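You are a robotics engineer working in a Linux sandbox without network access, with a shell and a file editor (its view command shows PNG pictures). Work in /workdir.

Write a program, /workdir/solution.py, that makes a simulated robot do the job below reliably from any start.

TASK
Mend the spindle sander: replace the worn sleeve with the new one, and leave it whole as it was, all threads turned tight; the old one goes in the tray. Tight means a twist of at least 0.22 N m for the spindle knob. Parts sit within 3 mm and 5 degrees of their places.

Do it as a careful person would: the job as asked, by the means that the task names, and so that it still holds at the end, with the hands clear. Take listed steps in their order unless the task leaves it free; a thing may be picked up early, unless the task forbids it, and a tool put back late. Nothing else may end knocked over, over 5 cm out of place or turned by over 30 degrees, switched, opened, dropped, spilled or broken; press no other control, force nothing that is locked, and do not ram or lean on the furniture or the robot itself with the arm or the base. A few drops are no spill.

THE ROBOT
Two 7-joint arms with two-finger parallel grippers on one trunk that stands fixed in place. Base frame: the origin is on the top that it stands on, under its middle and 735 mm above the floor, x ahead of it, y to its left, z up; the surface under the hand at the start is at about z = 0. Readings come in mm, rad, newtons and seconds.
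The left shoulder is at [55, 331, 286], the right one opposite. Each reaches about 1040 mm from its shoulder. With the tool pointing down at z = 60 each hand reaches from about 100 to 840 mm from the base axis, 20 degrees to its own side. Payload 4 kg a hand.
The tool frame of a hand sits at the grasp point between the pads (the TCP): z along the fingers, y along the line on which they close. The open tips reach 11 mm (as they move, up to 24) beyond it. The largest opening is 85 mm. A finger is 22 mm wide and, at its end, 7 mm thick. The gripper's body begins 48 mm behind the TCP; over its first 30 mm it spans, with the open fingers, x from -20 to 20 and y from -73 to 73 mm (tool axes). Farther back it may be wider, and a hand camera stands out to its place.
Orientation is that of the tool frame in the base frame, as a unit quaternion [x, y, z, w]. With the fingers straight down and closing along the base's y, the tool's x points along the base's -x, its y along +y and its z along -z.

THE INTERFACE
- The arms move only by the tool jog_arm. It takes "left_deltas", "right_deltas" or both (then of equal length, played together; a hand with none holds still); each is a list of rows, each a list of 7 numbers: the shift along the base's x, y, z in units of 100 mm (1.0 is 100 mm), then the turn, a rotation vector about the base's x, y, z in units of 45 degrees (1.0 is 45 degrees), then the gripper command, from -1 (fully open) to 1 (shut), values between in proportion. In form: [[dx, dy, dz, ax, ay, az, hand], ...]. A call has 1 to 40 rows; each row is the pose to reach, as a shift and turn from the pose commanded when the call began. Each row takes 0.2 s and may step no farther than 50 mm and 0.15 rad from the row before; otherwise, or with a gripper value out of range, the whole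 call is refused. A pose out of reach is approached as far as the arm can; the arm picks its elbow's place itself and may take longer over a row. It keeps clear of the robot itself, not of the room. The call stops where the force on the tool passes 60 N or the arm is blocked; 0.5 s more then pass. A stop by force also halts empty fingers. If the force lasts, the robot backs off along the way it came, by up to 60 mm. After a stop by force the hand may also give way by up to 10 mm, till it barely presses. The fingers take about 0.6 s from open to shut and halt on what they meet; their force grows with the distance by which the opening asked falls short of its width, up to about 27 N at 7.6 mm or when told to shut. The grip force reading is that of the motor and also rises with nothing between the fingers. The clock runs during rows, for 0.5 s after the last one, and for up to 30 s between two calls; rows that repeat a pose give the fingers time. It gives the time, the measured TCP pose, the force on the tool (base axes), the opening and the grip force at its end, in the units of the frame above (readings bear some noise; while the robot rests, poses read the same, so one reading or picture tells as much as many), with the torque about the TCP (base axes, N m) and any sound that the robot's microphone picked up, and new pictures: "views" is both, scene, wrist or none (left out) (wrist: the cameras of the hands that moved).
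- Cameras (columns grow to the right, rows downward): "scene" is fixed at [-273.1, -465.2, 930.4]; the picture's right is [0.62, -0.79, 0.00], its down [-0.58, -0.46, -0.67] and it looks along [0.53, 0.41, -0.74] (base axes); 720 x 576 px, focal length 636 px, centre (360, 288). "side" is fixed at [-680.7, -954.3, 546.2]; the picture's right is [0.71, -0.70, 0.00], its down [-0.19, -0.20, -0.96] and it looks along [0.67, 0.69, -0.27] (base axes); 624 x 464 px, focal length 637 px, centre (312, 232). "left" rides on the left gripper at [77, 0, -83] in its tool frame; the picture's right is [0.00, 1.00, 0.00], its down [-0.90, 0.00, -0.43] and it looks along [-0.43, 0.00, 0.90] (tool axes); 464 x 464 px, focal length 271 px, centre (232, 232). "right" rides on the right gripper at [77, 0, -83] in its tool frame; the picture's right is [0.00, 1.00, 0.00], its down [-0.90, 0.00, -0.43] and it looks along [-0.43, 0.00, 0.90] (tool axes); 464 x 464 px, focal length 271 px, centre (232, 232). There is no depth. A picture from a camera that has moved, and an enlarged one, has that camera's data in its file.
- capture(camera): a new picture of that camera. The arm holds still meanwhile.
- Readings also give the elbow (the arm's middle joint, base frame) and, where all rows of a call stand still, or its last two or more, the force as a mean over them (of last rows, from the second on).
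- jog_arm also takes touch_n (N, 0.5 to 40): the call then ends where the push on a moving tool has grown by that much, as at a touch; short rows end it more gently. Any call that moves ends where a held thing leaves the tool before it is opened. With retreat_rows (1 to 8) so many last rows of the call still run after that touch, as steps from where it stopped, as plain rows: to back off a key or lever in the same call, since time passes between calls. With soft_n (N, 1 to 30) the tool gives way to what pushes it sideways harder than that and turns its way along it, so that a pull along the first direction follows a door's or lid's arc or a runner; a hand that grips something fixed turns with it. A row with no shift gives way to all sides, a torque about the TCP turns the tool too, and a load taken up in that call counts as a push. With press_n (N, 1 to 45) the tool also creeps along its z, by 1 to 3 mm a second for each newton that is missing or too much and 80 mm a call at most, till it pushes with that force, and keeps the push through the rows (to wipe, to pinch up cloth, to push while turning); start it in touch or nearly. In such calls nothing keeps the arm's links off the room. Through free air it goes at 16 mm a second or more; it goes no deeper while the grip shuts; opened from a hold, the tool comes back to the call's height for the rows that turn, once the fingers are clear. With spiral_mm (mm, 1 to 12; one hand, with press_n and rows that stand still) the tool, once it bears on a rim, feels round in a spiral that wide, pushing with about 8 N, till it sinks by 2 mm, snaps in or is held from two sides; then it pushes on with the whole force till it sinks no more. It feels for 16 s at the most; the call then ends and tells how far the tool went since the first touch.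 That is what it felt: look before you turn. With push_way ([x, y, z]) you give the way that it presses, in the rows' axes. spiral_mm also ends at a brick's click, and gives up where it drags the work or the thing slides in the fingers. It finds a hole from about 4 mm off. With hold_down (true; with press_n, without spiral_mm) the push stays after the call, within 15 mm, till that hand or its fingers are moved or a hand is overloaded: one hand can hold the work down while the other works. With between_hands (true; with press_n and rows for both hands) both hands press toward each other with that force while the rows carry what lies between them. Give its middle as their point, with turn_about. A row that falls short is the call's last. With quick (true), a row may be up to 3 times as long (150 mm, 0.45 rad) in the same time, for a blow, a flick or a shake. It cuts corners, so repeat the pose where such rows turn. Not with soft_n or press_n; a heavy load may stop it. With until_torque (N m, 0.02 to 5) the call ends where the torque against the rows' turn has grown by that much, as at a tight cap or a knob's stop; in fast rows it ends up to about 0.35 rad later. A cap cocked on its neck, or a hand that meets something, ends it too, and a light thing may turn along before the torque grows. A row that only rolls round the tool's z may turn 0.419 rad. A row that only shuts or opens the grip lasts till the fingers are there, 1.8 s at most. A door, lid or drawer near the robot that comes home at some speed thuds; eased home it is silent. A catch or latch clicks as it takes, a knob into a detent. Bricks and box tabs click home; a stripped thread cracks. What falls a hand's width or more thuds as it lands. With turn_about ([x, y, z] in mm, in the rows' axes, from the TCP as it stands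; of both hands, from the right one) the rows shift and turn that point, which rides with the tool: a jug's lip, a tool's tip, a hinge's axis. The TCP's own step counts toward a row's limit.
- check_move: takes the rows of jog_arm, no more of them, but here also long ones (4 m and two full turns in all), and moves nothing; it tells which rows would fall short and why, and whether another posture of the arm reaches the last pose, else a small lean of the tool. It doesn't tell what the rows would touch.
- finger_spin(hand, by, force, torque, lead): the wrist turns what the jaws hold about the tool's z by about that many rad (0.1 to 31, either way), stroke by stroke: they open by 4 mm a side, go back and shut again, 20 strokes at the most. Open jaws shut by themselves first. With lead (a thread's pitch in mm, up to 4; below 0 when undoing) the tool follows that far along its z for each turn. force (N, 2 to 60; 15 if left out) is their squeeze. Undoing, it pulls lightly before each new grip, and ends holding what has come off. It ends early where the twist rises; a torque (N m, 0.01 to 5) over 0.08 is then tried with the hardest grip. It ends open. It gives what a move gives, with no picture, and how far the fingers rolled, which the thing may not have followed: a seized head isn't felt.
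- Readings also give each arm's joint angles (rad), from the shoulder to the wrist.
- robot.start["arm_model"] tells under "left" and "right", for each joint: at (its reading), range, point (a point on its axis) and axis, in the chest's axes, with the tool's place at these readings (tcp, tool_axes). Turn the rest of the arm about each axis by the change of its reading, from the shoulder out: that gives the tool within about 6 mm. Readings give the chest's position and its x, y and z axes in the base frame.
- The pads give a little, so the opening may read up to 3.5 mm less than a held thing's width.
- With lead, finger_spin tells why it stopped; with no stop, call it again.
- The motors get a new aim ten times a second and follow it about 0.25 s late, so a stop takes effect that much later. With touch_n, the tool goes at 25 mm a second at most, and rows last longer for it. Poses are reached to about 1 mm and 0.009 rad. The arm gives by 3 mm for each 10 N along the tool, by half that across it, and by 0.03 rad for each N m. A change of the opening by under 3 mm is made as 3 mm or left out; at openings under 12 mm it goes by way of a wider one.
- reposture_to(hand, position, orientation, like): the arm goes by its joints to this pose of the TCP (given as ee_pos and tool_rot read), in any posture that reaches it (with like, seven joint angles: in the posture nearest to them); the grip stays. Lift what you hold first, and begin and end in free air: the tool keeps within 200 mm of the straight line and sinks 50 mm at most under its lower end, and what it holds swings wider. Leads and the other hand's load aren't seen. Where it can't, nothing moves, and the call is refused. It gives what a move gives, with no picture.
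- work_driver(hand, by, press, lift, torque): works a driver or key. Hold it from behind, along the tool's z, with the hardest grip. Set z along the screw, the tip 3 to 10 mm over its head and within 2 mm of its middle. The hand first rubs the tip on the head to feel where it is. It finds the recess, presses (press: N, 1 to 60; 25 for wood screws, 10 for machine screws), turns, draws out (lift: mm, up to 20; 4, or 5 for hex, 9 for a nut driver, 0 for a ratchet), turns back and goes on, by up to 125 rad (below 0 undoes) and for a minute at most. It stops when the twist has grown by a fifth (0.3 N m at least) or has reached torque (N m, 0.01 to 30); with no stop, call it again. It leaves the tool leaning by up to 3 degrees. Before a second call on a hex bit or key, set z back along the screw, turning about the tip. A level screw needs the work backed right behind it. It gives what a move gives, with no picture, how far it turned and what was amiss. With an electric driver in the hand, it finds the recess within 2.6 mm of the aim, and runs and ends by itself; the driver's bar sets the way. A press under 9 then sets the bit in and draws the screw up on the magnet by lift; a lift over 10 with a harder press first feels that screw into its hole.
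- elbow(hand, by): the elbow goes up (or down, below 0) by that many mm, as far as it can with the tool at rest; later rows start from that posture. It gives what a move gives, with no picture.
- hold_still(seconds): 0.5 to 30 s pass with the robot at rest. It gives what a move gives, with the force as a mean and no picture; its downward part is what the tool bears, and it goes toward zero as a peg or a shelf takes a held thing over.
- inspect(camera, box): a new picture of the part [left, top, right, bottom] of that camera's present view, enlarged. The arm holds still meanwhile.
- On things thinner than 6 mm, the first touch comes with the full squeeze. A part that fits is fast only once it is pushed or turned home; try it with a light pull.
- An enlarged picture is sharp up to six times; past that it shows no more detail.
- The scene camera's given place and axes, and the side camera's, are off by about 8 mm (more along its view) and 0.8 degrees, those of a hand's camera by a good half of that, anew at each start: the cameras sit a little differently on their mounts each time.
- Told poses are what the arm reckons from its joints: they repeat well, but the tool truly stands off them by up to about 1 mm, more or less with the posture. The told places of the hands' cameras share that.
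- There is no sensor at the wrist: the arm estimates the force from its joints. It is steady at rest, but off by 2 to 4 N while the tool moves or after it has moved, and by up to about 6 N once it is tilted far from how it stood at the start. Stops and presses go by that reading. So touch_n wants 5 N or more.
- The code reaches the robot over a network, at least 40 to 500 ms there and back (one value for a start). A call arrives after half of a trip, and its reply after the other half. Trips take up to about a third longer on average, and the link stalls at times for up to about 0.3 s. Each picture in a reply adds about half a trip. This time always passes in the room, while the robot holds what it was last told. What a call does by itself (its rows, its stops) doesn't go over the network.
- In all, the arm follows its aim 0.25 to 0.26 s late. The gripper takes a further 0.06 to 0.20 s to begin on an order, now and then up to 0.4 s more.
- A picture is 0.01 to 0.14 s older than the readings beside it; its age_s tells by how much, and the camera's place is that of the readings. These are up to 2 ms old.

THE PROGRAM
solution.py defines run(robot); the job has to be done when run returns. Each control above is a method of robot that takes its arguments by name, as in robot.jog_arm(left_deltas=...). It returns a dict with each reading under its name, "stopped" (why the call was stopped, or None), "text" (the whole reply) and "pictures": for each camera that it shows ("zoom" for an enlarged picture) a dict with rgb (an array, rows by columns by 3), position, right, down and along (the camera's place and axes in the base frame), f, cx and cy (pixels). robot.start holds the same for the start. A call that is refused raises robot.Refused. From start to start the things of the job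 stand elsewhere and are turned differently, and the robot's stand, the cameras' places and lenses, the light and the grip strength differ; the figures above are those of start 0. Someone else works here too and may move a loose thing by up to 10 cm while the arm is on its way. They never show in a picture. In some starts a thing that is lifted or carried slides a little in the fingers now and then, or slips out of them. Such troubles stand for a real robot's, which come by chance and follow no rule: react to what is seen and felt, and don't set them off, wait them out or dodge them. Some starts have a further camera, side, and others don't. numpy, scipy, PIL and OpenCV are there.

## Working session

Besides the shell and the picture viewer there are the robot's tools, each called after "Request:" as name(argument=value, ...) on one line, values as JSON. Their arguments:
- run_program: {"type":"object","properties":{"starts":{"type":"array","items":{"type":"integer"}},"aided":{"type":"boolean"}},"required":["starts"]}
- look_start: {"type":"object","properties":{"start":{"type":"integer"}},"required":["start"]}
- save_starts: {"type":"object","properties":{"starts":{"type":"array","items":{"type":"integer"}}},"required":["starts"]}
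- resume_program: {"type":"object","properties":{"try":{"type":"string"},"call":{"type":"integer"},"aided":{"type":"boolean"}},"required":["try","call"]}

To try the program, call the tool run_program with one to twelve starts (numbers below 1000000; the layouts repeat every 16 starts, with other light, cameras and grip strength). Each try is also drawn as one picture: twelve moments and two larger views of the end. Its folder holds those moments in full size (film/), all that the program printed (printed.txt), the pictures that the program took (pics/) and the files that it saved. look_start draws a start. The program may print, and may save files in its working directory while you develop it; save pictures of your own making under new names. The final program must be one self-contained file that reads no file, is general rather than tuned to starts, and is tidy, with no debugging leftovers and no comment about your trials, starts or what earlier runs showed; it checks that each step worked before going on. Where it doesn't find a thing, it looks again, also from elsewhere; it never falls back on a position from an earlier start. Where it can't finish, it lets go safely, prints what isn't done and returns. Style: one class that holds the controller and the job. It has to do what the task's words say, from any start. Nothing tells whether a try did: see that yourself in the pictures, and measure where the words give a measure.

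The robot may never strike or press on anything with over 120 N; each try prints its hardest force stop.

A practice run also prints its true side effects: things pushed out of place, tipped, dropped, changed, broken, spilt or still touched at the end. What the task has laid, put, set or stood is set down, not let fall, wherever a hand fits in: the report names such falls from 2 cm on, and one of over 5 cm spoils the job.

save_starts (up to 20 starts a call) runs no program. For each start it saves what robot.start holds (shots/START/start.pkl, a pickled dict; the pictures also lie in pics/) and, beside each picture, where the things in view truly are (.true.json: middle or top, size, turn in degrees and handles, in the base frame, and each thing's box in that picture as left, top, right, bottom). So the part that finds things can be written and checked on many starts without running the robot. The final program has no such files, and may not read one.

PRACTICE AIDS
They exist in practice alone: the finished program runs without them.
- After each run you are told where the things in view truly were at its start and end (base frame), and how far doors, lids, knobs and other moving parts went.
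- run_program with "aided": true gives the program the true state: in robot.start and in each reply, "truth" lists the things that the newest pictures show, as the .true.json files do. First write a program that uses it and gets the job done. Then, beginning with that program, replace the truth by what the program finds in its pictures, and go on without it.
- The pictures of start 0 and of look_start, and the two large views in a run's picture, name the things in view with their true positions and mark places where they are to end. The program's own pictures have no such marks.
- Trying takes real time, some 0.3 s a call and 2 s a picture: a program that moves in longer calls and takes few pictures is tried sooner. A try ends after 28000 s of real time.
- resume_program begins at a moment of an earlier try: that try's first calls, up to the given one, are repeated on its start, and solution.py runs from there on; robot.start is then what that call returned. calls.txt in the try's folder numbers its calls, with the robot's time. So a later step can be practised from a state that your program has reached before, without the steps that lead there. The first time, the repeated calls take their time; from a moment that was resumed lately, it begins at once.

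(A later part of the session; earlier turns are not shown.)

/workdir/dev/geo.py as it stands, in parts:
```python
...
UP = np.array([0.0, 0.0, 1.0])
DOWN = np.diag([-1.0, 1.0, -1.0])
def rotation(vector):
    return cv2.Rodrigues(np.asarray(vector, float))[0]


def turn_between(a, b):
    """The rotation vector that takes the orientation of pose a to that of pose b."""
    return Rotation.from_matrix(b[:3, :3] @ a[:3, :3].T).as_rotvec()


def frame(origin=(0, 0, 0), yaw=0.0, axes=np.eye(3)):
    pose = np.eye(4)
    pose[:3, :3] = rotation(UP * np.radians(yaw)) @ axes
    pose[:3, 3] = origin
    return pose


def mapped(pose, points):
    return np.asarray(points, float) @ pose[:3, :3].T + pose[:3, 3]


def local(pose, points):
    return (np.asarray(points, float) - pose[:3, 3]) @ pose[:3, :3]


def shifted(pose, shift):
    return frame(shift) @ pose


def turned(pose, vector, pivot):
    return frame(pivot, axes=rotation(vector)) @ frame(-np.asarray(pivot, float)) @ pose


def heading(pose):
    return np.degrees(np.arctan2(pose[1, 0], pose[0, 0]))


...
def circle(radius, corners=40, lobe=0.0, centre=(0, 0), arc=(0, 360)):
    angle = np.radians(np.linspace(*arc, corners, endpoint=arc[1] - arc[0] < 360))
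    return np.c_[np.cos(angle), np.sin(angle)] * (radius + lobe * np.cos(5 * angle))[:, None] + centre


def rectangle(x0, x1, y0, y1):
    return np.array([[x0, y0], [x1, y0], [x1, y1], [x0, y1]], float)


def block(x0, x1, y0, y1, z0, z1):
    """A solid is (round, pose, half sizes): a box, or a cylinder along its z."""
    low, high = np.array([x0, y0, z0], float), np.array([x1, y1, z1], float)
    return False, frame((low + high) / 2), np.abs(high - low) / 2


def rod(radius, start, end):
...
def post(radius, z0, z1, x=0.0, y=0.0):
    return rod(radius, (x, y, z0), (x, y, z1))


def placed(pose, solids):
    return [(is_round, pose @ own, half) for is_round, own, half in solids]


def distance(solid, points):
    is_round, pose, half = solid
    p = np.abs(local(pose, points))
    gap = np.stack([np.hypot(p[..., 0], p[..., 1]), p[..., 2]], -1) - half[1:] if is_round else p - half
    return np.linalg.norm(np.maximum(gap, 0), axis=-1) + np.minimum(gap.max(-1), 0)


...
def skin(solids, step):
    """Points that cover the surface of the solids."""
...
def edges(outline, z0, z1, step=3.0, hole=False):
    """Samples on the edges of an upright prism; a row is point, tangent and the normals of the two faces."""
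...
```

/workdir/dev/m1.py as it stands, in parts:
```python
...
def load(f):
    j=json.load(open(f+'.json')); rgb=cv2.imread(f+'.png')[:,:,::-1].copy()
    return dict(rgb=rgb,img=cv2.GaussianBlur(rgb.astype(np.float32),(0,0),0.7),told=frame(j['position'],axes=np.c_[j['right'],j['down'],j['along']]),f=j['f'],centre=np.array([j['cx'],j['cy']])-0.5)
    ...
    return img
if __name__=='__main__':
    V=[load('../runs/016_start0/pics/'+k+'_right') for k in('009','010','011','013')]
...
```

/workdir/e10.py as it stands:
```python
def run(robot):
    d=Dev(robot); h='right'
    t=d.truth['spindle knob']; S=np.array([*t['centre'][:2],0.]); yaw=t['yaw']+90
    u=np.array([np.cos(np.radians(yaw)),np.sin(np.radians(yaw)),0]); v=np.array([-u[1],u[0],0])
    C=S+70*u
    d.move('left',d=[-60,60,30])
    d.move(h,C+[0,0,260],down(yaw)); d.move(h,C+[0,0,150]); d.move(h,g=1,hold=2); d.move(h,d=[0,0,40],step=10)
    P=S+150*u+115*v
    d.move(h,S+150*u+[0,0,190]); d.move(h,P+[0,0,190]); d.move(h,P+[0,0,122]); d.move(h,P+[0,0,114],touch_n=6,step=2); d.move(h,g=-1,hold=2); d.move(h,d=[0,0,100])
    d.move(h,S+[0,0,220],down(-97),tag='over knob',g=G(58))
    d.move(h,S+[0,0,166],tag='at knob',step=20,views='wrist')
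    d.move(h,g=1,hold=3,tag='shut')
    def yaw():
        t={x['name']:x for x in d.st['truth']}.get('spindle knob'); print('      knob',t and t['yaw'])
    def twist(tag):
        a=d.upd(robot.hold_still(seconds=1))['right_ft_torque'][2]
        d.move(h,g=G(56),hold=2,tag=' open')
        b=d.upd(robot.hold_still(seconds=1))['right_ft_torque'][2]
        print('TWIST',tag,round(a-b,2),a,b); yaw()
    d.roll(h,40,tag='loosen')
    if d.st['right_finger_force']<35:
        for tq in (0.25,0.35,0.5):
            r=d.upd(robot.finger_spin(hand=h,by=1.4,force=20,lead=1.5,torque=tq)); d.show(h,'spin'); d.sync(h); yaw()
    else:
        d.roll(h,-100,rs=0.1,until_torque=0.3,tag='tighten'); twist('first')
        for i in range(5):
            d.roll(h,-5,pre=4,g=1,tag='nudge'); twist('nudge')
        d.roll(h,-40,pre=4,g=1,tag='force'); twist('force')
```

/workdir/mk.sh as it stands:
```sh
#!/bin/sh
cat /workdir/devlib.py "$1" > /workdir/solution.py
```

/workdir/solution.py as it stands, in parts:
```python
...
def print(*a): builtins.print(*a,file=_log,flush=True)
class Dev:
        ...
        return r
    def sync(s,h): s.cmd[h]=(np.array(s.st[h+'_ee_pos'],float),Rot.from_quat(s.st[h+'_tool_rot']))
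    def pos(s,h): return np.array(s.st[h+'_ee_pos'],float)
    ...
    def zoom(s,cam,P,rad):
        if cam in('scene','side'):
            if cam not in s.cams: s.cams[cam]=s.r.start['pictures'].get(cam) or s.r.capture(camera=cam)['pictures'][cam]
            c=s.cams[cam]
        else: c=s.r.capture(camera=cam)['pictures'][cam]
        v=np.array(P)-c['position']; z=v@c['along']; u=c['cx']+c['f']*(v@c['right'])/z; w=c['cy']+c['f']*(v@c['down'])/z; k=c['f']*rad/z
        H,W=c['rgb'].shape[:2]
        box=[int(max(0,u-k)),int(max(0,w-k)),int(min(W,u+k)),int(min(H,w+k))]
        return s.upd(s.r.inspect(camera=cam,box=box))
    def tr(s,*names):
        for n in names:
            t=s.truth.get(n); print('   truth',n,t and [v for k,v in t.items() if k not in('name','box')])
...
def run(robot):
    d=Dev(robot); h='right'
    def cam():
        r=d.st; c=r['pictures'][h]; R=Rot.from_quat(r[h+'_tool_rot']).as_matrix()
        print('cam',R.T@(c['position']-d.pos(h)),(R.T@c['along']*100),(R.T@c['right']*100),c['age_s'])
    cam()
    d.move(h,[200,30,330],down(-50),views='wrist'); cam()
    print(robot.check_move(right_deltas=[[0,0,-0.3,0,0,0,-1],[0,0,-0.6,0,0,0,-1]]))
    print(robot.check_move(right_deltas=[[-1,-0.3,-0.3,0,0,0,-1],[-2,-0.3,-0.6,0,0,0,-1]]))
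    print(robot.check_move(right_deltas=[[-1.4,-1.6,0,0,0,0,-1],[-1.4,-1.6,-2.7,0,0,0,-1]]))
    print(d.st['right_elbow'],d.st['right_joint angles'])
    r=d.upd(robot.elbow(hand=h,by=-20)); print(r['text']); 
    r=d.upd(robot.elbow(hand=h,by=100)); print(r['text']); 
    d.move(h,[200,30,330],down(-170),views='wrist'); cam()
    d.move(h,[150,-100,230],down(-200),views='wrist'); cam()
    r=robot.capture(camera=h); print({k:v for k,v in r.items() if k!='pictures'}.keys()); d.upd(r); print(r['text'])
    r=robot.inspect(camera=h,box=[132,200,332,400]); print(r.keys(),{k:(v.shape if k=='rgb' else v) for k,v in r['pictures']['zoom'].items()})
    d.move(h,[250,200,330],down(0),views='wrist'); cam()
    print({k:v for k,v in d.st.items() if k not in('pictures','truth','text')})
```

```bash
cd /workdir/dev && cat > shapes.py <<'E'


def ring(radius, bore, height):
    return {"solids": [post(radius, 0, height)], "radius": radius, "height": height,
            "edges": [np.vstack([edges(circle(radius), 0, height), edges(circle(bore, 24), 0, height, hole=True)])]}


def hand_solids(opening):
    """The gripper in its tool frame; the first seven solids are those that its camera can see."""
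    half, tip = opening / 2, tip_reach(opening)
    fingers = [block(-x, x, side * (half + y0), side * (half + y1), tip - z0, tip - z1) for side in (-1, 1)
               for x, y0, y1, z0, z1 in ((11, 0, 7, 38, 0), (11, 7, 13, 38, 5), (19, 1, 33, 66, 38))]
    return fingers + [block(-19, 19, -72, 72, -98, -48), post(39, -200, -92), block(-56, -30, -19, 19, -116, -74),
                      block(58, 98, -14, 14, -122, -76), block(36, 84, -46, 46, -162, -136)]


def tip_reach(opening):
    return 24 - 57 * (1 - np.sqrt(1 - ((opening / 2 - 6) / 57) ** 2))


# Each thing has its own frame, with z up from its foot. The sander's is on the bench under the spindle,
# with x toward the guard's pins. "grip" is the TCP's height over the foot and the width between the pads.
PLATE, PLATE_TOP, DRUM_TOP, SPINDLE_TOP, PIN_TOP, PINS, TRAY_FLOOR = 105.0, 32.0, 112.0, 144.0, 52.0, 66.0, 6.0
BENCH = (-228.0, 256.0, -620.0, 520.0)
PITCH = 1.5
BOARD = frame((-96, 0, 0), axes=rotation((0, -np.radians(59), 0)))
THINGS = {
    "sander": {
        "solids": [block(-PLATE, PLATE, -PLATE, PLATE, 0, PLATE_TOP), post(18.5, PLATE_TOP, DRUM_TOP),
                   post(6, DRUM_TOP, SPINDLE_TOP), post(26, PLATE_TOP, 36), block(PINS - 3, PINS + 3, -15, 15, 0, PIN_TOP),
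                   block(*BENCH, -60, 0), block(BENCH[1], 600, -2000, 2000, -60, 2000)],
        "edges": [edges(rectangle(-PLATE, PLATE, -PLATE, PLATE), PLATE_TOP - 1, PLATE_TOP, 5)]},
    "guard": {
        "solids": [block(-66, 6, -25, 25, 132, 137), block(-6, 6, -25, 25, 24, 132), block(-24, 24, -25, 25, 0, 24),
                   post(25, 132, 137, x=-66)],
        "edges": [edges(np.vstack([[[6, -25], [6, 25]], circle(25, 13, centre=(-66, 0), arc=(90, 270))]), 132, 137),
                  edges(rectangle(-6, 6, -25, 25), 24, 132), edges(rectangle(-24, 24, -25, 25), 0, 24)],
        "grip": (118, 50), "seat": (PINS, 0, PLATE_TOP), "radius": 35, "height": 137},
    "knob": {
        "solids": [post(20, 12, 26), post(11, 0, 12)],
        "edges": [edges(circle(17.5, 60, lobe=3), 12, 25), edges(circle(11, 24), 0, 12)],
        "grip": (31, 38), "seat": (0, 0, 134), "radius": 20, "height": 26},
    "collar": {**ring(13, 6.5, 14), "grip": (25.3, 26), "seat": (0, 0, 120)},
    "washer": {**ring(23, 6.5, 8), "grip": (22.7, 46), "seat": (0, 0, 112)},
    "worn sleeve": {**ring(21.5, 19, 74), "grip": (69, 42), "seat": (0, 0, 36)},
    "new sleeve": {**ring(21.5, 19, 74), "grip": (69, 42), "seat": (0, 0, 36)},
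    "tray": {
        "solids": [block(-75, 75, -60, 60, 0, TRAY_FLOOR), block(-75, -69, -60, 60, 0, 35), block(69, 75, -60, 60, 0, 35),
                   block(-75, 75, -60, -54, 0, 35), block(-75, 75, 54, 60, 0, 35)],
        "edges": [np.vstack([edges(rectangle(-75, 75, -60, 60), 0, 35, 4),
                             edges(rectangle(-69, 69, -54, 54), 0, 35, 4, hole=True)])]},
    "leaflet": {
        "solids": placed(BOARD, [block(0, 309, -210, 210, -12, 0)]) + [block(-10, 96, -210, 210, 0, 130)],
        "edges": []},
}
STAND = [post(54, 0, 50, x=10), post(45, 50, 100, x=10), block(-125, 72, -30, 30, 88, 122),
         rod(22, (-15, 0, 115), (-175, 0, 900)), post(52, 0, 200, 60, 330), post(52, 0, 200, 60, -330)]
E
cat > motion.py <<'E'


class SanderMender:
    """Changes the sanding sleeve with the right hand, guided by that hand's camera.

    A step that goes amiss but can be tried again raises InterruptedError; one that can't, RuntimeError.
    """

    def __init__(self, robot):
        self.robot = robot
        self.reading = robot.start
        self.aim = {hand: self.tool(hand) for hand in ("left", "right")}
        self.opening = {hand: 85.0 for hand in self.aim}
        camera = robot.start["pictures"]["right"]
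        axes = np.c_[camera["right"], camera["down"], camera["along"]]
        self.mount = np.linalg.inv(self.tool()) @ frame(camera["position"], axes=Rotation.from_matrix(axes).as_matrix())
        self.place = {}
        self.fitted = {"guard", "knob", "collar", "washer", "worn sleeve"}
        self.held = None
        self.in_hand = None

    # ------------------------------------------------------------------ the arms

    def tool(self, hand="right"):
        return frame(self.reading[hand + "_ee_pos"], axes=Rotation.from_quat(self.reading[hand + "_tool_rot"]).as_matrix())

    def kinematics(self, hand, angles):
        """The tool's pose, and each joint's point and axis, at these joint angles."""
        model = self.robot.start["arm_model"][hand]
        chain = frame(self.robot.start["chest position"], axes=np.transpose(self.robot.start["chest axes"]))
        points, axes = [], []
        for point, axis, change in zip(np.array(model["point"]), np.array(model["axis"]), np.subtract(angles, model["at"])):
            points.append(mapped(chain, point))
            axes.append(chain[:3, :3] @ axis)
            link = np.eye(4)
            link[:3, :3] = rotation(axis * change)
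            link[:3, 3] = point - link[:3, :3] @ point
            chain = chain @ link
        return chain @ frame(model["tcp"], axes=np.transpose(model["tool_axes"])), np.array(points), np.array(axes)

    def follow(self, hand, path):
        """The joint angles and joint points that the arm will take along the path; None if it can't."""
        low, high = np.transpose(self.robot.start["arm_model"][hand]["range"])
        angles = np.array(self.reading[hand + "_joint angles"], float)
        low, high = np.minimum(low + JOINT_MARGIN, angles - 0.02), np.maximum(high - JOINT_MARGIN, angles + 0.02)
        pose, points, axes = self.kinematics(hand, angles)
        postures, joints = [], []
        for goal in path:
            for _ in range(4):
                miss = np.r_[(goal[:3, 3] - pose[:3, 3]) / 1000, turn_between(pose, goal)]
                if np.abs(miss).max() < 0.002:
                    break
                jacobian = np.hstack([np.cross(axes, pose[:3, 3] - points) / 1000, axes]).T
                angles = angles + jacobian.T @ np.linalg.solve(jacobian @ jacobian.T + 1e-5 * np.eye(6), miss)
                pose, points, axes = self.kinematics(hand, angles)
            else:
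                return None
            if np.any(angles < low) or np.any(angles > high):
                return None
            postures.append(angles)
            joints.append(points)
        return np.array(postures), np.array(joints)

    def obstacles(self, hand="right", skip=()):
        other = "left" if hand == "right" else "right"
        points = self.kinematics(other, self.reading[other + "_joint angles"])[1]
        solids = STAND + [rod(60, points[a], points[b]) for a, b in ((0, 1), (1, 3), (3, 5), (5, 6))]
        solids += placed(self.tool(other), [block(-60, 100, -75, 75, -170, 24)])
        for name, pose in self.place.items():
            if name not in skip:
                solids += placed(pose, THINGS[name]["solids"])
        return solids

    def hand_points(self, opening=None, load=True):
        opening = self.reading["right_width"] if opening is None else opening
        solids = hand_solids(opening)
        if self.held and load:
            solids += placed(self.in_hand, THINGS[self.held]["solids"])
        return skin(solids, 16)

    @staticmethod
    def gaps(points, solids):
        """For each set of points its least distance from the solids, up to ROOMY."""
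        gap = np.full(len(points), ROOMY)
        middle = points.mean(1)
        spread = np.linalg.norm(points - middle[:, None], axis=-1).max(1)
        for solid in solids:
            near = distance(solid, middle) - spread < gap
            if near.any():
                gap[near] = np.minimum(gap[near], distance(solid, points[near]).min(1))
        return gap

    def arm_gap(self, joints, solids):
        share = np.linspace(0, 1, 8)[:, None, None]
        links = [joints[:, a] + share * (joints[:, b] - joints[:, a]) for a, b in ((2, 3), (3, 5), (5, 6))]
        points = np.concatenate(links).reshape(-1, 3)
        return min(distance(solid, points).min() for solid in solids) - LINK_RADIUS

    @staticmethod
    def line(start, end, step=30.0, long_way=False):
        """Poses on the straight way from start to end; the roll round the vertical may go the long way."""
        swings, yaws = [], []
        for pose in (start, end):
            axis = np.cross(UP, -pose[:3, 2])
            swings.append(axis / np.sinc(np.arccos(np.clip(-pose[2, 2], -1, 1)) / np.pi))
            yaws.append(heading(rotation(-swings[-1]) @ pose[:3, :3] @ DOWN))
        roll = (yaws[1] - yaws[0] + 180) % 360 - 180
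        roll -= np.copysign(360, roll) * long_way
        shift, swing = end[:3, 3] - start[:3, 3], swings[1] - swings[0]
        count = int(max(np.linalg.norm(shift) / step, np.hypot(np.linalg.norm(swing), np.radians(roll)) / ROW_TURN)) + 1
        return [frame(start[:3, 3] + shift * s, axes=rotation(swings[0] + swing * s) @ rotation(UP * np.radians(yaws[0] + roll * s)) @ DOWN)
                for s in np.arange(1, count + 1) / count]

    def rows(self, path, hand):
        """As many of the poses as one call can take, as its rows."""
        aim, grip = self.aim[hand], float(np.clip(1 - 2 * self.opening[hand] / 85, -1, 1))
        rows, last, before = [], np.zeros(3), aim
        for pose in path[:40]:
            turn = turn_between(aim, pose)
            turn = min(turn, turn * (1 - 2 * np.pi / max(np.linalg.norm(turn), 1e-6)), key=lambda t: np.linalg.norm(t - last))
            if rows and np.linalg.norm(turn - last) > np.linalg.norm(turn_between(before, pose)) + 0.01:
                break
            rows.append([*((pose[:3, 3] - aim[:3, 3]) / 100).tolist(), *(turn / (np.pi / 4)).tolist(), grip])
            last, before = turn, pose
        return rows

    def play(self, path, hand="right", bound=False, **options):
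        """Moves along the path and tells whether it was stopped. Bound is a hand that bears on something."""
        while path:
            rows = self.rows(path, hand)
            self.reading = self.robot.jog_arm(**{hand + "_deltas": rows}, **options)
            stopped = self.reading["stopped"] or "out of reach" in self.reading["text"]
            self.aim[hand] = path[len(rows) - 1] if bound and not stopped else self.tool(hand)
            path = [] if stopped else path[len(rows):]
        if self.held and self.reading["right_width"] < THINGS[self.held]["grip"][1] / 2:
            name, self.held = self.held, None
            self.last_seen = (self.tool() @ self.in_hand)[:3, 3]
            raise InterruptedError(f"the {name} left the fingers")
        return bool(stopped)

    def set_opening(self, opening, bound=False):
        self.opening["right"] = opening
        self.play([self.aim["right"]] * 2, bound=bound)

    def route(self, goal, hand="right", opening=None, then=()):
        """A clear path that rises, crosses over and sinks to the goal, and from which 'then' can follow; or None."""
        start, solids, points = self.aim[hand], self.obstacles(hand), self.hand_points(opening)
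        step = 25.0 if self.held else 38.0

        def gap(path):
            return self.gaps(np.array([mapped(pose, points) for pose in path]), solids).min()

        ends = gap([start]), gap([goal])
        lowest = max(start[2, 3], goal[2, 3])
        for vias in ([], [frame((220, 20, 0), -100, DOWN)]):
            for long_way in (False, True):
                for height in lowest + np.array([0, 15, 35, 60, 90, 130, 180, 240, 300]):
                    tops = [shifted(pose, UP * (height - pose[2, 3])) for pose in [start] + vias + [goal]]
                    rise, sink = self.line(start, tops[0], step), self.line(tops[-1], goal, step)
                    cross = self.line(tops[0], tops[1], step, long_way)
                    cross += self.line(tops[1], tops[2], step) if vias else []
                    if gap([tops[0]] + cross) < MARGIN and gap([tops[0]] + cross) < min(ends) - 1 or gap(cross[:-1] or cross) < MARGIN / 2:
                        continue
                    if gap(rise) < min(ends[0] - 1, 3) or gap(sink) < min(ends[1] - 1, 3):
                        continue
                    path = (rise + rise[-1:]) * bool(height > start[2, 3] + 2) + cross
                    path += (cross[-1:] + sink) * bool(height > goal[2, 3] + 2)
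                    track = self.follow(hand, path + list(then))
                    if track is None or self.arm_gap(track[1], solids) < 5:
                        break
                    paced = []
                    moves = np.abs(np.diff(track[0], axis=0, prepend=[self.reading[hand + "_joint angles"]])).max(1)
                    for before, pose, move in zip([start] + path, path, moves):
                        length = np.linalg.norm(pose[:3, 3] - before[:3, 3]) + 1e-3
                        paced += self.line(before, pose, length * ROW_JOINT / move) if move > ROW_JOINT else [pose]
                    return paced
        return None

    def travel(self, goals, hand="right", opening=None, drop=0.0):
        """Goes to the first of the goals that can be reached, with room to sink by drop from it, and returns it."""
        for goal in goals[:40]:
            then = self.line(goal, shifted(goal, -UP * drop)) if drop else []
            path = self.route(goal, hand, opening, then)
            if path is None:
                continue
            if opening is not None:
                self.opening[hand] = opening
            if self.play(path + path[-1:], hand):
                raise InterruptedError("the arm was stopped on its way")
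            return goal
        raise InterruptedError("no clear way was found")

    def nudge(self, goal):
        self.play(self.line(self.aim["right"], goal, 15) + [goal])

    def rise(self, height):
        aim = self.aim["right"]
        self.play(self.line(aim, shifted(aim, UP * height), 12))

    def sink(self, goal, careful=(), touch=7.0):
        """Feels its way straight down to the goal, slowly near the careful heights. Tells whether it touched."""
        height, path = self.aim["right"][2, 3], []
        while height > goal[2, 3]:
            slow = any(-5 < height - mark < 9 for mark in careful)
            height = max(height - (2 if slow else 5), goal[2, 3])
            path.append(shifted(goal, UP * (height - goal[2, 3])))
        return self.play(path or [goal], touch_n=touch)

    def ranked(self, options, opening=None, skip=(), load=False):
        """The tool poses of (cost, pose) options at which the hand has room, the best first."""
        points, solids = self.hand_points(opening, load), self.obstacles(skip=skip)
        poses = np.array([pose for _, pose in options])
        clouds = points @ poses[:, :3, :3].transpose(0, 2, 1) + poses[:, None, :3, 3]
        fits = self.gaps(clouds + 3 * UP, solids) > 2.5
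        room = self.gaps(clouds + ROOMY * 0.8 * UP, solids) + self.gaps(clouds + 10 * UP, solids)
        costs = np.array([cost for cost, _ in options]) - 2 * room
        return [poses[i] for i in np.argsort(costs) if fits[i]]
E
cat > job.py <<'E'

    # ------------------------------------------------------------------ handling

    def seat(self, name):
        return self.place["sander"] @ frame(THINGS[name]["seat"])

    def roll_cost(self, pose):
        """Rolls near the middle of the wrist's range are the cheapest."""
        yaw = heading(pose[:3, :3] @ DOWN) - heading(self.place["sander"])
        return abs((yaw + 90 + 180) % 360 - 180) / 12

    def grasps(self, name, leans=None):
        """The (cost, tool pose) of the ways to take a standing thing."""
        height = THINGS[name]["grip"][0]
        yaws = {"guard": [0], "knob": range(0, 360, 36)}.get(name, range(0, 360, 15))
        leans = leans or ((0, 15, -15, 28, -28) if "sleeve" in name else (0,))
        options = []
        for yaw in yaws:
            for lean in leans:
                pose = self.place[name] @ frame(UP * height, yaw, DOWN @ rotation((0, np.radians(lean), 0)))
                options.append((abs(lean) + self.roll_cost(pose), pose))
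        return options

    def reach_for(self, name):
        """Brings the open fingers round the thing."""
        opening = THINGS[name]["grip"][1] + PLAY
        for _ in range(5):
            if name not in self.place:
                self.search(name)
            before = self.place[name]
            hover = THINGS[name]["height"] - THINGS[name]["grip"][0] + 50
            if name in self.fitted:
                hover = max(hover, SPINDLE_TOP + 45 - before[2, 3] - THINGS[name]["grip"][0])
            options = self.grasps(name)
            if name == "worn sleeve":
                options = self.toward_tray(options)
            goals = [shifted(pose, UP * hover) for pose in self.ranked(options, opening, skip=[name])]
            grasp = shifted(self.travel(goals, opening=opening, drop=hover), -UP * hover)
            if not self.confirm(name):
                continue
            grasp = self.place[name] @ np.linalg.inv(before) @ grasp
            if np.linalg.norm(self.place[name][:3, 3] - before[:3, 3]) > 8:
                continue
            self.nudge(shifted(grasp, UP * hover))
            if not self.sink(grasp) and self.between_fingers(name):
                return
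            self.rise(grasp[2, 3] + hover - self.aim["right"][2, 3])
        raise InterruptedError(f"the fingers didn't get round the {name}")

    def close_on(self, name):
        self.set_opening(0, bound=True)
        if abs(self.reading["right_width"] - THINGS[name]["grip"][1]) > 4:
            raise InterruptedError(f"the fingers didn't close on the {name}")

    def take(self, name):
        self.reach_for(name)
        fitted = name in self.fitted
        if fitted and name == "knob":
            self.unscrew()
        else:
            self.close_on(name)
        pose = self.place.pop(name)
        self.held, self.in_hand = name, np.linalg.inv(self.tool()) @ pose
        self.in_hand[1, 3] = 0.0
        self.fitted.discard(name)
        clear = (PIN_TOP if name == "guard" else SPINDLE_TOP) if fitted else pose[2, 3] + 10
        self.rise(clear + 15 - pose[2, 3])

    def carry_over(self, options, hover):
        """Brings the held thing over the first of the (cost, pose) places that the hand can serve."""
        self.gauge()
        grip = np.linalg.inv(self.in_hand)
        goals = self.ranked([(cost + self.roll_cost(pose @ grip), pose @ grip) for cost, pose in options])
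        goal = self.travel([shifted(pose, UP * hover) for pose in goals], drop=hover + 3)
        return shifted(goal, -UP * hover) @ self.in_hand

    def lower_onto(self, target, entry=None):
        """Lowers the held thing toward the target pose until it touches. Tells how far above it that was."""
        self.gauge()
        goal = target @ np.linalg.inv(self.in_hand)
        self.nudge(shifted(goal, UP * (self.aim["right"][2, 3] - goal[2, 3])))
        careful = [goal[2, 3]] + ([] if entry is None else [goal[2, 3] + entry - target[2, 3]])
        self.sink(shifted(goal, -8 * UP), careful)
        return self.tool()[2, 3] - goal[2, 3]

    def let_go(self, target):
        name, self.held = self.held, None
        self.place[name] = target
        self.set_opening(THINGS[name]["grip"][1] + PLAY, bound=True)
        top = max(target[2, 3] + THINGS[name]["height"], SPINDLE_TOP * (name in self.fitted))
        self.rise(top + 50 - self.aim["right"][2, 3])

    def support(self, points):
        """The height of what lies under these points."""
        height = np.where(np.abs(local(self.place["sander"], points)[..., :2]).max(-1) < PLATE, PLATE_TOP, 0.0)
        if "tray" in self.place:
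            inside = (np.abs(local(self.place["tray"], points)[..., :2]) < (69, 54)).all(-1)
            height = np.where(inside, TRAY_FLOOR, height)
        return height

    def free_spots(self, name):
        """The (cost, pose) of places where the thing can wait out of the way."""
        sander, radius = self.place["sander"], THINGS[name]["radius"]
        grid = np.stack(np.meshgrid(np.arange(-150, 200, 15.0), np.arange(-255, 260, 15.0), [0]), -1).reshape(-1, 3)
        inset = PLATE - np.abs(grid[:, :2]).max(1)
        on_plate = (inset > radius + 12) & (name in ("knob", "collar"))
        spots = mapped(sander, grid[on_plate | (inset < -radius - 16)])
        spots[:, 2] = self.support(spots)
        solids = self.obstacles(skip=["sander"]) + placed(sander, THINGS["sander"]["solids"][1:5] + THINGS["sander"]["solids"][6:])
        gap = np.min([np.minimum(distance(solid, spots + 20 * UP), distance(solid, spots + 110 * UP)) for solid in solids], 0) - radius
        costs = 0.3 * np.linalg.norm((spots - sander[:3, 3])[:, :2], axis=1) + 3 * np.maximum(45 - gap, 0)
        busy = [self.place[other][:3, 3] for other in ("new sleeve", "tray") if other in self.place and other not in self.fitted]
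        busy += [sander[:3, 3]] * (name == "guard")
        options = []
        for spot, cost in zip(spots[gap > 12], costs[gap > 12]):
            for yaw in (0, -45, -90, -135) if name == "guard" else [0]:
                pose = frame(spot, heading(sander) + yaw)
                ends = mapped(pose, [(0, 0, 0), (-66, 0, 0)] if name == "guard" else [(0, 0, 0)])
                near = [np.linalg.norm((ends - point)[:, :2], axis=1).min() for point in busy]
                options.append((cost + np.maximum((175 if name == "guard" else 115) - np.array(near), 0).sum(), pose))
        options = sorted(options, key=lambda option: option[0])[:120 if name == "guard" else 25]
        return options if name == "guard" else self.any_way_round(options, 45)

    @staticmethod
    def any_way_round(options, step):
        return [(cost, pose @ frame(yaw=yaw)) for cost, pose in options for yaw in range(0, 360, step)]

    def set_aside(self, name):
        target = self.carry_over(self.free_spots(name), 25)
        if abs(self.lower_onto(target)) > 4:
            raise InterruptedError(f"the {name} didn't come to rest")
        self.let_go(target)
        self.confirm(name)

    def tray_spots(self):
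        spots = [(x, y, TRAY_FLOOR) for x in (-34, 0, 34) for y in (-20, 0, 20)]
        return [(np.linalg.norm(mapped(self.place["tray"], spot) - SHOULDER) / 10 + np.hypot(*spot[:2]) / 4,
                 self.place["tray"] @ frame(spot)) for spot in spots]

    def toward_tray(self, options):
        """Favours the grasps that lean so as to let the arm reach out to the tray."""
        outward = (self.place["tray"][:3, 3] - SHOULDER) * (1, 1, 0)
        far = np.linalg.norm(outward)
        wanted = np.clip((far - 500) / 310, 0, 0.48) * outward / far
        return [(self.roll_cost(pose) + 200 * np.linalg.norm(pose[:2, 2] - wanted[:2]), pose) for _, pose in options]

    def put_in_tray(self, name):
        for _ in range(4):
            if "tray" not in self.place:
                self.search("tray")
            tray = self.place["tray"]
            target = self.carry_over(self.any_way_round(self.tray_spots(), 15), 50)
            if self.confirm("tray") and np.linalg.norm(self.place["tray"][:3, 3] - tray[:3, 3]) < 6:
                if abs(self.lower_onto(target, entry=35)) < 3.5:
                    self.let_go(target)
                    return
                self.rise(50)
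        raise InterruptedError("the worn sleeve didn't come to rest in the tray")

    def fit(self, name):
        """Puts the held thing on the spindle or, the guard, on its pins."""
        seat = self.seat(name)
        clear = PIN_TOP if name == "guard" else SPINDLE_TOP
        entry = DRUM_TOP if "sleeve" in name else clear
        options = [(0, seat)] if name == "guard" else self.any_way_round([(0, seat)], 15)
        if name == "knob":
            return self.screw_on()
        target = self.carry_over(options, clear + 15 - seat[2, 3])
        for miss in OFFSETS:
            short = self.lower_onto(shifted(target, (*miss, 0)), entry)
            if abs(short) < 2.5:
                self.fitted.add(name)
                self.let_go(target)
                return
            self.rise(entry + 8 - target[2, 3] - short)
        raise InterruptedError(f"the {name} didn't go on")

    # ------------------------------------------------------------------ the knob

    def turn_path(self, start, degrees, rate, lead=0.0):
        """Poses that turn the tool round the spindle, rising by lead for each turn to the left."""
        upright = start[2, 2] < -0.99998
        count = int(np.radians(abs(degrees)) / (rate if upright else min(rate, ROW_TURN))) + 1
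        return [shifted(turned(start, UP * np.radians(angle), self.place["sander"][:3, 3]), UP * lead * angle / 360)
                for angle in degrees * np.arange(count + 1) / count]

    def free_turn(self, way):
        """How far the wrist can roll that way from here, in whole steps of the knob's lobes."""
        for degrees in range(288, 0, -36):
            track = self.follow("right", self.turn_path(self.aim["right"], way * degrees, 0.3))
            if track is not None and self.arm_gap(track[1], self.obstacles()) > 15:
                return way * degrees
        return 0

    def regrip(self, way):
        """Opens, rolls back against the way of the work and takes the knob anew."""
        if self.opening["right"] == 0:
            self.set_opening(THINGS["knob"]["grip"][1] + PLAY, bound=True)
        knob = self.place["knob"]
        lobes = (heading(self.aim["right"][:3, :3] @ DOWN) - heading(knob) + 18) % 36 - 18
        start = frame(knob[:3, 3] + UP * THINGS["knob"]["grip"][0], heading(self.aim["right"][:3, :3] @ DOWN) - lobes, DOWN)
        self.play(self.line(self.aim["right"], start))
        self.aim["right"] = self.tool()
        back = self.free_turn(-way)
        path = self.turn_path(start, back, ROLL_RATE)
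        if self.play(path + path[-1:], bound=True):
            raise InterruptedError("the wrist was stopped")
        self.close_on("knob")

    def stroke(self, way, rate=ROLL_RATE, **options):
        """Turns the gripped knob as far as the wrist goes. Tells whether it was stopped."""
        start, degrees = self.aim["right"], self.free_turn(way)
        stopped = self.play(self.turn_path(start, degrees, rate, PITCH), bound=True, **options)
        if stopped:
            degrees = way * ((way * (heading(self.tool()) - heading(start)) + 20) % 360 - 20)
        self.place["knob"] = shifted(self.place["knob"], UP * PITCH * degrees / 360) @ frame(yaw=degrees)
        return stopped

    def on_thread(self):
        """Tries the gripped knob with a light pull."""
        start, height = self.aim["right"], self.tool()[2, 3]
        self.play([shifted(start, 3 * UP)] * 2, bound=True)
        if self.tool()[2, 3] - height > 1.8:
            self.place["knob"] = shifted(self.place["knob"], UP * (self.tool()[2, 3] - height))
            return False
        self.play([start], bound=True)
        return True

    def unscrew(self):
        for _ in range(12):
            self.regrip(1)
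            if self.stroke(1):
                raise InterruptedError("the knob was stopped")
            if not self.on_thread():
                return
        raise RuntimeError("the knob doesn't come off")

    def screw_on(self):
        top = shifted(self.seat("knob"), UP * (SPINDLE_TOP - 1 - self.seat("knob")[2, 3]))
        grip = np.linalg.inv(self.in_hand)
        options = self.any_way_round([(0, top)], 15)
        options = [(abs((heading((pose @ grip)[:3, :3] @ DOWN) + 180) % 360 - 180), pose) for _, pose in options]
        target = self.carry_over(options, 16)
        for miss in OFFSETS:
            if abs(self.lower_onto(shifted(target, (*miss, 0)))) < 2.5:
                self.place["knob"] = target
                self.play([shifted(self.aim["right"], -1.5 * UP)], bound=True)
                start = self.aim["right"]
                self.stroke(-1)
                self.play([shifted(self.aim["right"], 1.5 * UP)], bound=True)
                if self.on_thread():
                    break
                del self.place["knob"]
            self.rise(10)
            self.travel([shifted(target @ np.linalg.inv(self.in_hand), 16 * UP)])
        else:
            raise InterruptedError("the knob didn't take the thread")
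        self.held = None
        self.fitted.add("knob")
        self.run_down()

    def run_down(self):
        seat = self.seat("knob")
        for _ in range(14):
            left = self.place["knob"][2, 3] - seat[2, 3]
            self.regrip(-1)
            stopped = self.stroke(-1, ROLL_RATE / 2 if left < 2 else ROLL_RATE, until_torque=0.3)
            if stopped and self.place["knob"][2, 3] - seat[2, 3] < 1.2:
                break
        else:
            raise RuntimeError("the knob doesn't run down to its seat")
        self.set_opening(THINGS["knob"]["grip"][1] + PLAY, bound=True)
        self.regrip(-1)
        stops = 0
        for _ in range(8):
            self.reading = self.robot.finger_spin(hand="right", by=1.2, force=20, lead=PITCH, torque=TIGHT)
            self.aim["right"], self.opening["right"] = self.tool(), self.reading["right_width"]
            stops = stops + 1 if "torque asked" in (self.reading["stopped"] or "") else 0
            if stops == 2:
                self.place["knob"] = seat
                self.rise(45)
                return
        raise RuntimeError("the knob doesn't come tight")

    # ------------------------------------------------------------------ the job

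    def move(self, name, put):
        """Takes the thing and puts it somewhere, beginning anew when that goes amiss."""
        for _ in range(6):
            try:
                if self.held != name:
                    self.take(name)
                return put(name)
            except InterruptedError as error:
                trouble = error
                self.recover(name)
        raise RuntimeError(trouble)

    def recover(self, name):
        if not self.held:
            self.set_opening(THINGS[name]["grip"][1] + PLAY)
        self.rise(40)

    def park_left(self):
        spots = [(x, y, z) for y in (600, 540, 480) for x, z in ((250, 450), (300, 430), (200, 480))]
        self.travel([frame(spot, yaw, DOWN) for spot in spots for yaw in (0, 30, -30)], "left")

    def run(self):
        steps = [(name, self.set_aside) for name in ("guard", "knob", "collar", "washer")]
        steps += [("worn sleeve", self.put_in_tray)]
        steps += [(name, self.fit) for name in ("new sleeve", "washer", "collar", "knob", "guard")]
        self.park_left()
        self.survey()
        for name, put in steps:
            self.move(name, put)
        self.rise(80)


def run(robot):
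    SanderMender(robot).run()
E
cat > consts.py <<'E'
SHOULDER = np.array([55.0, -331.0, 286.0])
JOINT_MARGIN = np.array([0.2, 0.2, 0.2, 0.09, 0.2, 0.1, 0.25])
LINK_RADIUS = 48.0
MARGIN, ROOMY = 12.0, 25.0
ROW_TURN, ROW_JOINT, ROLL_RATE = 0.13, 0.16, 0.2
PLAY = 19.0
TIGHT = 0.45
OFFSETS = [(0, 0), (0, 0), (2, 0), (-2, 0), (0, 2), (0, -2)]
E
cat > truthdev.py <<'E'


import pickle, functools, traceback
np.set_printoptions(precision=1, suppress=True, linewidth=200)
_log = open('log.txt', 'w')
def log(*a): print(*a, file=_log, flush=True)
NAMES = {'spindle guard': 'guard', 'spindle knob': 'knob', 'brass collar': 'collar', 'drum washer': 'washer', 'worn sleeve': 'worn sleeve',
         'new sleeve': 'new sleeve', 'tray': 'tray', 'leaflet': 'leaflet'}
class Spy:
    """Logs the robot's calls."""
    def __init__(s, robot):
        s.r = robot; s.start = robot.start; s.Refused = robot.Refused; s.truth = {}; s.n = 0; s.up(s.start)
    def up(s, r):
        for t in r.get('truth') or []:
            if t['name'] in NAMES: s.truth[NAMES[t['name']]] = t
    def __getattr__(s, k):
        f = getattr(s.r, k)
        def g(**kw):
            r = f(**kw); s.n += 1; s.up(r)
            if 'right_ee_pos' in r:
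                h = 'left' if 'left_deltas' in kw else 'right'
                R = Rotation.from_quat(r[h + '_tool_rot']).as_matrix()
                extra = [l.replace("the force on the tool changed by as much as was asked; the commanded pose now lies on the row's line, as far along as the tool got", "TOUCH")[:200]
                         for l in r['text'].split('\n') if not l.startswith(('left_', 'right_', 'time', 'chest', 'hardest', 'stops so')) and 'joints allow' not in l]
                log(f"  {s.n} {k[:3]}{len(kw.get(h+'_deltas', []))} t={r['time']} p={r[h+'_ee_pos']} y={heading(R@DOWN):.0f} l={np.degrees(np.arccos(-R[2,2]*.9999999)):.1f} F={r[h+'_wrist_force']} Tz={r[h+'_ft_torque'][2]} w={r[h+'_width']} el={np.round(r[h+'_elbow']).astype(int)} q7={r[h+'_joint angles'][6]:.2f}", *extra)
            return r
        return g
def truth_pose(n, t):
    yaw = t['yaw'] + 90; c = np.array(t['centre'], float)
    p = frame((c[0], c[1], t['foot_top_z'][0]), yaw)
    return p @ frame((PINS - 32, 0, 0)) if n == 'guard' else p
class Aided(SanderMender):
    def snap(s, tag):
        r = s.robot.capture(camera='right'); c = r['pictures']['right']
        s.records.append(dict(tag=tag, n=s.robot.n, tool=s.tool(), width=s.reading['right_width'], rgb=cv2.imencode('.png', c['rgb'])[1], f=c['f'], cx=c['cx'], cy=c['cy'],
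                              held=s.held, in_hand=s.in_hand, place=dict(s.place), fitted=set(s.fitted), truth={NAMES[t['name']]: t for t in r['truth'] if t['name'] in NAMES}, mount=s.mount,
                              left=(s.reading['left_joint angles'], s.reading['left_ee_pos'], s.reading['left_tool_rot'])))
        return s.records[-1]['truth']
    def survey(s):
        s.travel([frame((260, 50, 400), 0, DOWN)]); s.snap('survey')
        T = s.robot.truth
        k = T.get('knob') or T.get('washer') or T['worn sleeve']
        s.place['sander'] = frame((*k['centre'][:2], 0), k['yaw'] + 90)
        for n in s.fitted: s.place[n] = s.seat(n)
        for n in ('tray', 'leaflet'):
            if n in T: s.place[n] = truth_pose(n, T[n])
        S = s.place['sander']
        for p, yaw in (((20, 40, 300), -90), ((-20, -110, 330), -150), ((-10, 0, 290), -180), ((0, 0, 300), -255), ((10, 120, 340), -150), ((60, 0, 300), 0)):
            try: s.travel([S @ frame(p, yaw, DOWN)]); s.snap('survey')
            except InterruptedError as e: log('survey', p, e)
        for n in ('tray', 'leaflet', 'new sleeve'):
            if n in T: s.place[n] = truth_pose(n, T[n])
    def search(s, name):
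        s.snap('search ' + name); s.robot.capture(camera='scene')
        try:
            s.travel([s.place['sander'] @ frame((0, 0, 330), y, DOWN) for y in (-90, -150)]); s.snap('search ' + name)
        except InterruptedError: pass
        t = s.robot.truth[name]; log('SEARCH', name, t)
        if t['tilt'] > 8 and not (t['tilt'] > 172 and name != 'knob'):
            for d, y in (((0, 0), -90), ((40, 0), -170), ((0, 0), -20)):
                try: s.travel([frame((t['centre'][0] + d[0], t['centre'][1] + d[1], z), y, DOWN) for z in (170, 220, 280)]); s.snap('fallen ' + name)
                except InterruptedError: pass
            raise RuntimeError('fallen ' + name)
        s.place[name] = truth_pose(name, t)
        if name in THINGS and 'seat' in THINGS[name] and np.linalg.norm((s.place[name] - s.seat(name))[:2, 3]) < 4: s.fitted.add(name)
    def confirm(s, name):
        T = s.snap('confirm ' + name)
        if name not in T:
            log('NOT SEEN', name); del s.place[name]; return False
        p = truth_pose(name, T[name]); d = p[:3, 3] - s.place[name][:3, 3]
        if T[name]['tilt'] > 8 and not (T[name]['tilt'] > 172 and name != 'knob'):
            del s.place[name]; return False
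        if np.linalg.norm(d) > 2.5: log('MOVED', name, d, T[name])
        if name in s.fitted and name != 'knob': return True
        if name in s.fitted: p[:2, 3] = s.place[name][:2, 3]
        if name in ('knob', 'guard', 'tray') or np.linalg.norm(d) > 1:
            if name not in ('knob', 'guard', 'tray'): p[:3, :3] = s.place[name][:3, :3]
            s.place[name] = p
        return True
    def between_fingers(s, name):
        T = s.snap('between ' + name)
        if name in T and np.linalg.norm(truth_pose(name, T[name])[:3, 3] - s.place[name][:3, 3]) > 3:
            log('MOVED LATE', name, T[name]); return False
        return True
    def gauge(s):
        T = s.snap('gauge ' + s.held); t = T.get(s.held)
        if t:
            c = local(s.tool(), t['centre']); e = mapped(s.in_hand, (32 - PINS if s.held == 'guard' else 0, 0, THINGS[s.held]['height'] / 2))
            if np.linalg.norm(c - e) > 2.2 or t['tilt'] > 1:
                log('SLID', s.held, c - e, t)
                s.in_hand = shifted(s.in_hand, (c - e) * (1, 0, 1))
def traced(name):
    f = getattr(Aided, name)
    def g(s, *a, **k):
        log(name.upper(), *[x for x in a if isinstance(x, str)])
        try: return f(s, *a, **k)
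        except InterruptedError as e: log('INTERRUPTED in', name, e); raise
    setattr(Aided, name, g)
for _n in ('take', 'set_aside', 'put_in_tray', 'fit', 'unscrew', 'run_down', 'recover', 'survey'): traced(_n)
def run(robot):
    m = Aided(Spy(robot)); m.records = []
    try: m.run(); log('DONE'); m.snap('end')
    except Exception as e: log(traceback.format_exc()); log('FAILED', repr(e))
    pickle.dump(m.records, open('records.pkl', 'wb'))
E
cat geo.py shapes.py consts.py motion.py job.py truthdev.py > ../solution.py
cat > mock.py <<'E'
"""Kinematic stand-in for the robot, to try the planner offline."""
import sys,pickle,json,time,os,numpy as np
sys.path.insert(0,'/workdir'); os.makedirs('/tmp/mock',exist_ok=True); os.chdir('/tmp/mock')
import solution as S
from solution import *
class Mock:
    Refused=ValueError
    def __init__(s,n):
        s.start=pickle.load(open(f'/workdir/shots/{n}/start.pkl','rb')); s.T={}
        for cam in s.start['pictures']:
            for t in json.load(open(f'/workdir/shots/{n}/pics/000_{cam}.true.json'))['things']: s.T[t['name']]=t
        s.start['truth']=list(s.T.values()); s.r=dict(s.start); s.k=SanderMender(s); s.cmd=dict(s.k.aim); s.t=0; s.turn=0; s.qs=[]
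    def capture(s,camera):
        return dict(pictures=s.start['pictures'],truth=[])
    def finger_spin(s,**k):
        s.r=dict(s.r); s.r['stopped']='the torque asked for'; return s.r
    def jog_arm(s,**kw):
        h='left' if 'left_deltas' in kw else 'right'; rows=np.array(kw[h+'_deltas']); assert len(rows)<=40
        a=s.cmd[h]; path=[frame(a[:3,3]+r[:3]*100,axes=rotation(r[3:6]*np.pi/4)@a[:3,:3]) for r in rows]; stop=None; m=s.m
        for p,q in zip([a]+path,path):
            v=turn_between(p,q); roll=np.linalg.norm(np.cross(v,q[:3,2]))<0.005
            assert np.linalg.norm((q-p)[:3,3])<50 and np.linalg.norm(v)<(0.419 if roll else 0.15),(v,rows)
        if 'touch_n' in kw and m.held:
            f=sys._getframe()
            while f.f_code.co_name!='lower_onto': f=f.f_back
            z=f.f_locals['goal'][2,3]
            for i,p in enumerate(path):
                if p[2,3]<=z: path=path[:i]+[shifted(p,UP*(z-p[2,3]))]; stop='touch'; break
        if 'until_torque' in kw and m.place['knob'][2,3]<135: path=path[:len(path)//2]; stop='torque'
        s.k.reading=s.r; jm=S.JOINT_MARGIN; S.JOINT_MARGIN=jm*0; tr=s.k.follow(h,path); S.JOINT_MARGIN=jm
        assert tr is not None
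        r=s.r=dict(s.r); s.cmd[h]=p=path[-1]; s.t+=0.2*len(path)+0.8; s.qs+=list(tr[1][:,3]) if h=='right' else []
        f=sys._getframe(); names=[]
        while f: names.append(f.f_code.co_name); f=f.f_back
        pos=p[:3,3].copy()
        if 'on_thread' in names and rows[0,2]>0 and (m.place['knob'][2,3]<142.5 or m.held): pos[2]-=3
        r.update({h+'_ee_pos':np.round(pos,1).tolist(),h+'_tool_rot':Rotation.from_matrix(p[:3,:3]).as_quat(),h+'_joint angles':tr[0][-1],h+'_elbow':tr[1][-1,3],'stopped':stop,'text':'','time':round(s.t,1),'truth':[]})
        w=(1-rows[-1,6])*42.5
        if w<1:
            if 'close_on' in names:
                f=sys._getframe()
                while f.f_code.co_name!='close_on': f=f.f_back
                w=THINGS[f.f_locals['name']]['grip'][1]
            else: w=r[h+'_width']
        r[h+'_width']=round(w,1)
        return r
class Dry(Aided):
    def snap(s,tag): return {}
    def confirm(s,n): return True
if __name__=='__main__':
    for n in map(int,sys.argv[1:]):
        t0=time.time(); r=Mock(n); m=r.m=Dry(Spy(r)); S.log('=== start',n)
        parks={}
        lg=m.let_go
        def let_go(t,lg=lg):
            if m.held not in m.fitted: parks[m.held]=np.r_[local(m.place['sander'],t[:3,3])[:2],heading(t)].round().astype(int).tolist()
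            lg(t)
        m.let_go=let_go
        try: m.run(); res='ok'
        except Exception as e: res=repr(e); S.log(traceback.format_exc())
        el=local(m.place['sander'],np.array(r.qs)) if 'sander' in m.place else np.zeros((1,3))
        print(n,res,round(r.t),'s',m.robot.n,'calls cpu',round(time.time()-t0,1),'elbow u',el[:,0].min().round(),el[:,0].max().round(),parks,flush=True)
E
python3 mock.py 0 1 2 9
```

```text
0 ok 520 s 208 calls cpu 17.0 elbow u -129.0 50.0 {'guard': [165, -30, -97], 'knob': [-60, 60, 38], 'collar': [45, -75, -7], 'washer': [-150, 105, 38], 'worn sleeve': [54, 235, 8]}
1 RuntimeError(InterruptedError('no clear way was found')) 57 s 20 calls cpu 133.0 elbow u -83.0 54.0 {}
2 ok 530 s 208 calls cpu 20.1 elbow u -185.0 115.0 {'guard': [165, -30, -97], 'knob': [-60, -60, -7], 'collar': [45, 75, -7], 'washer': [-150, 0, 83], 'worn sleeve': [54, 235, 8]}
9 ok 551 s 211 calls cpu 6.3 elbow u -193.0 29.0 {'guard': [165, -30, -97], 'knob': [-60, 60, -97], 'collar': [45, -75, -7], 'washer': [-150, 60, 128], 'worn sleeve': [54, 235, 8]}
```

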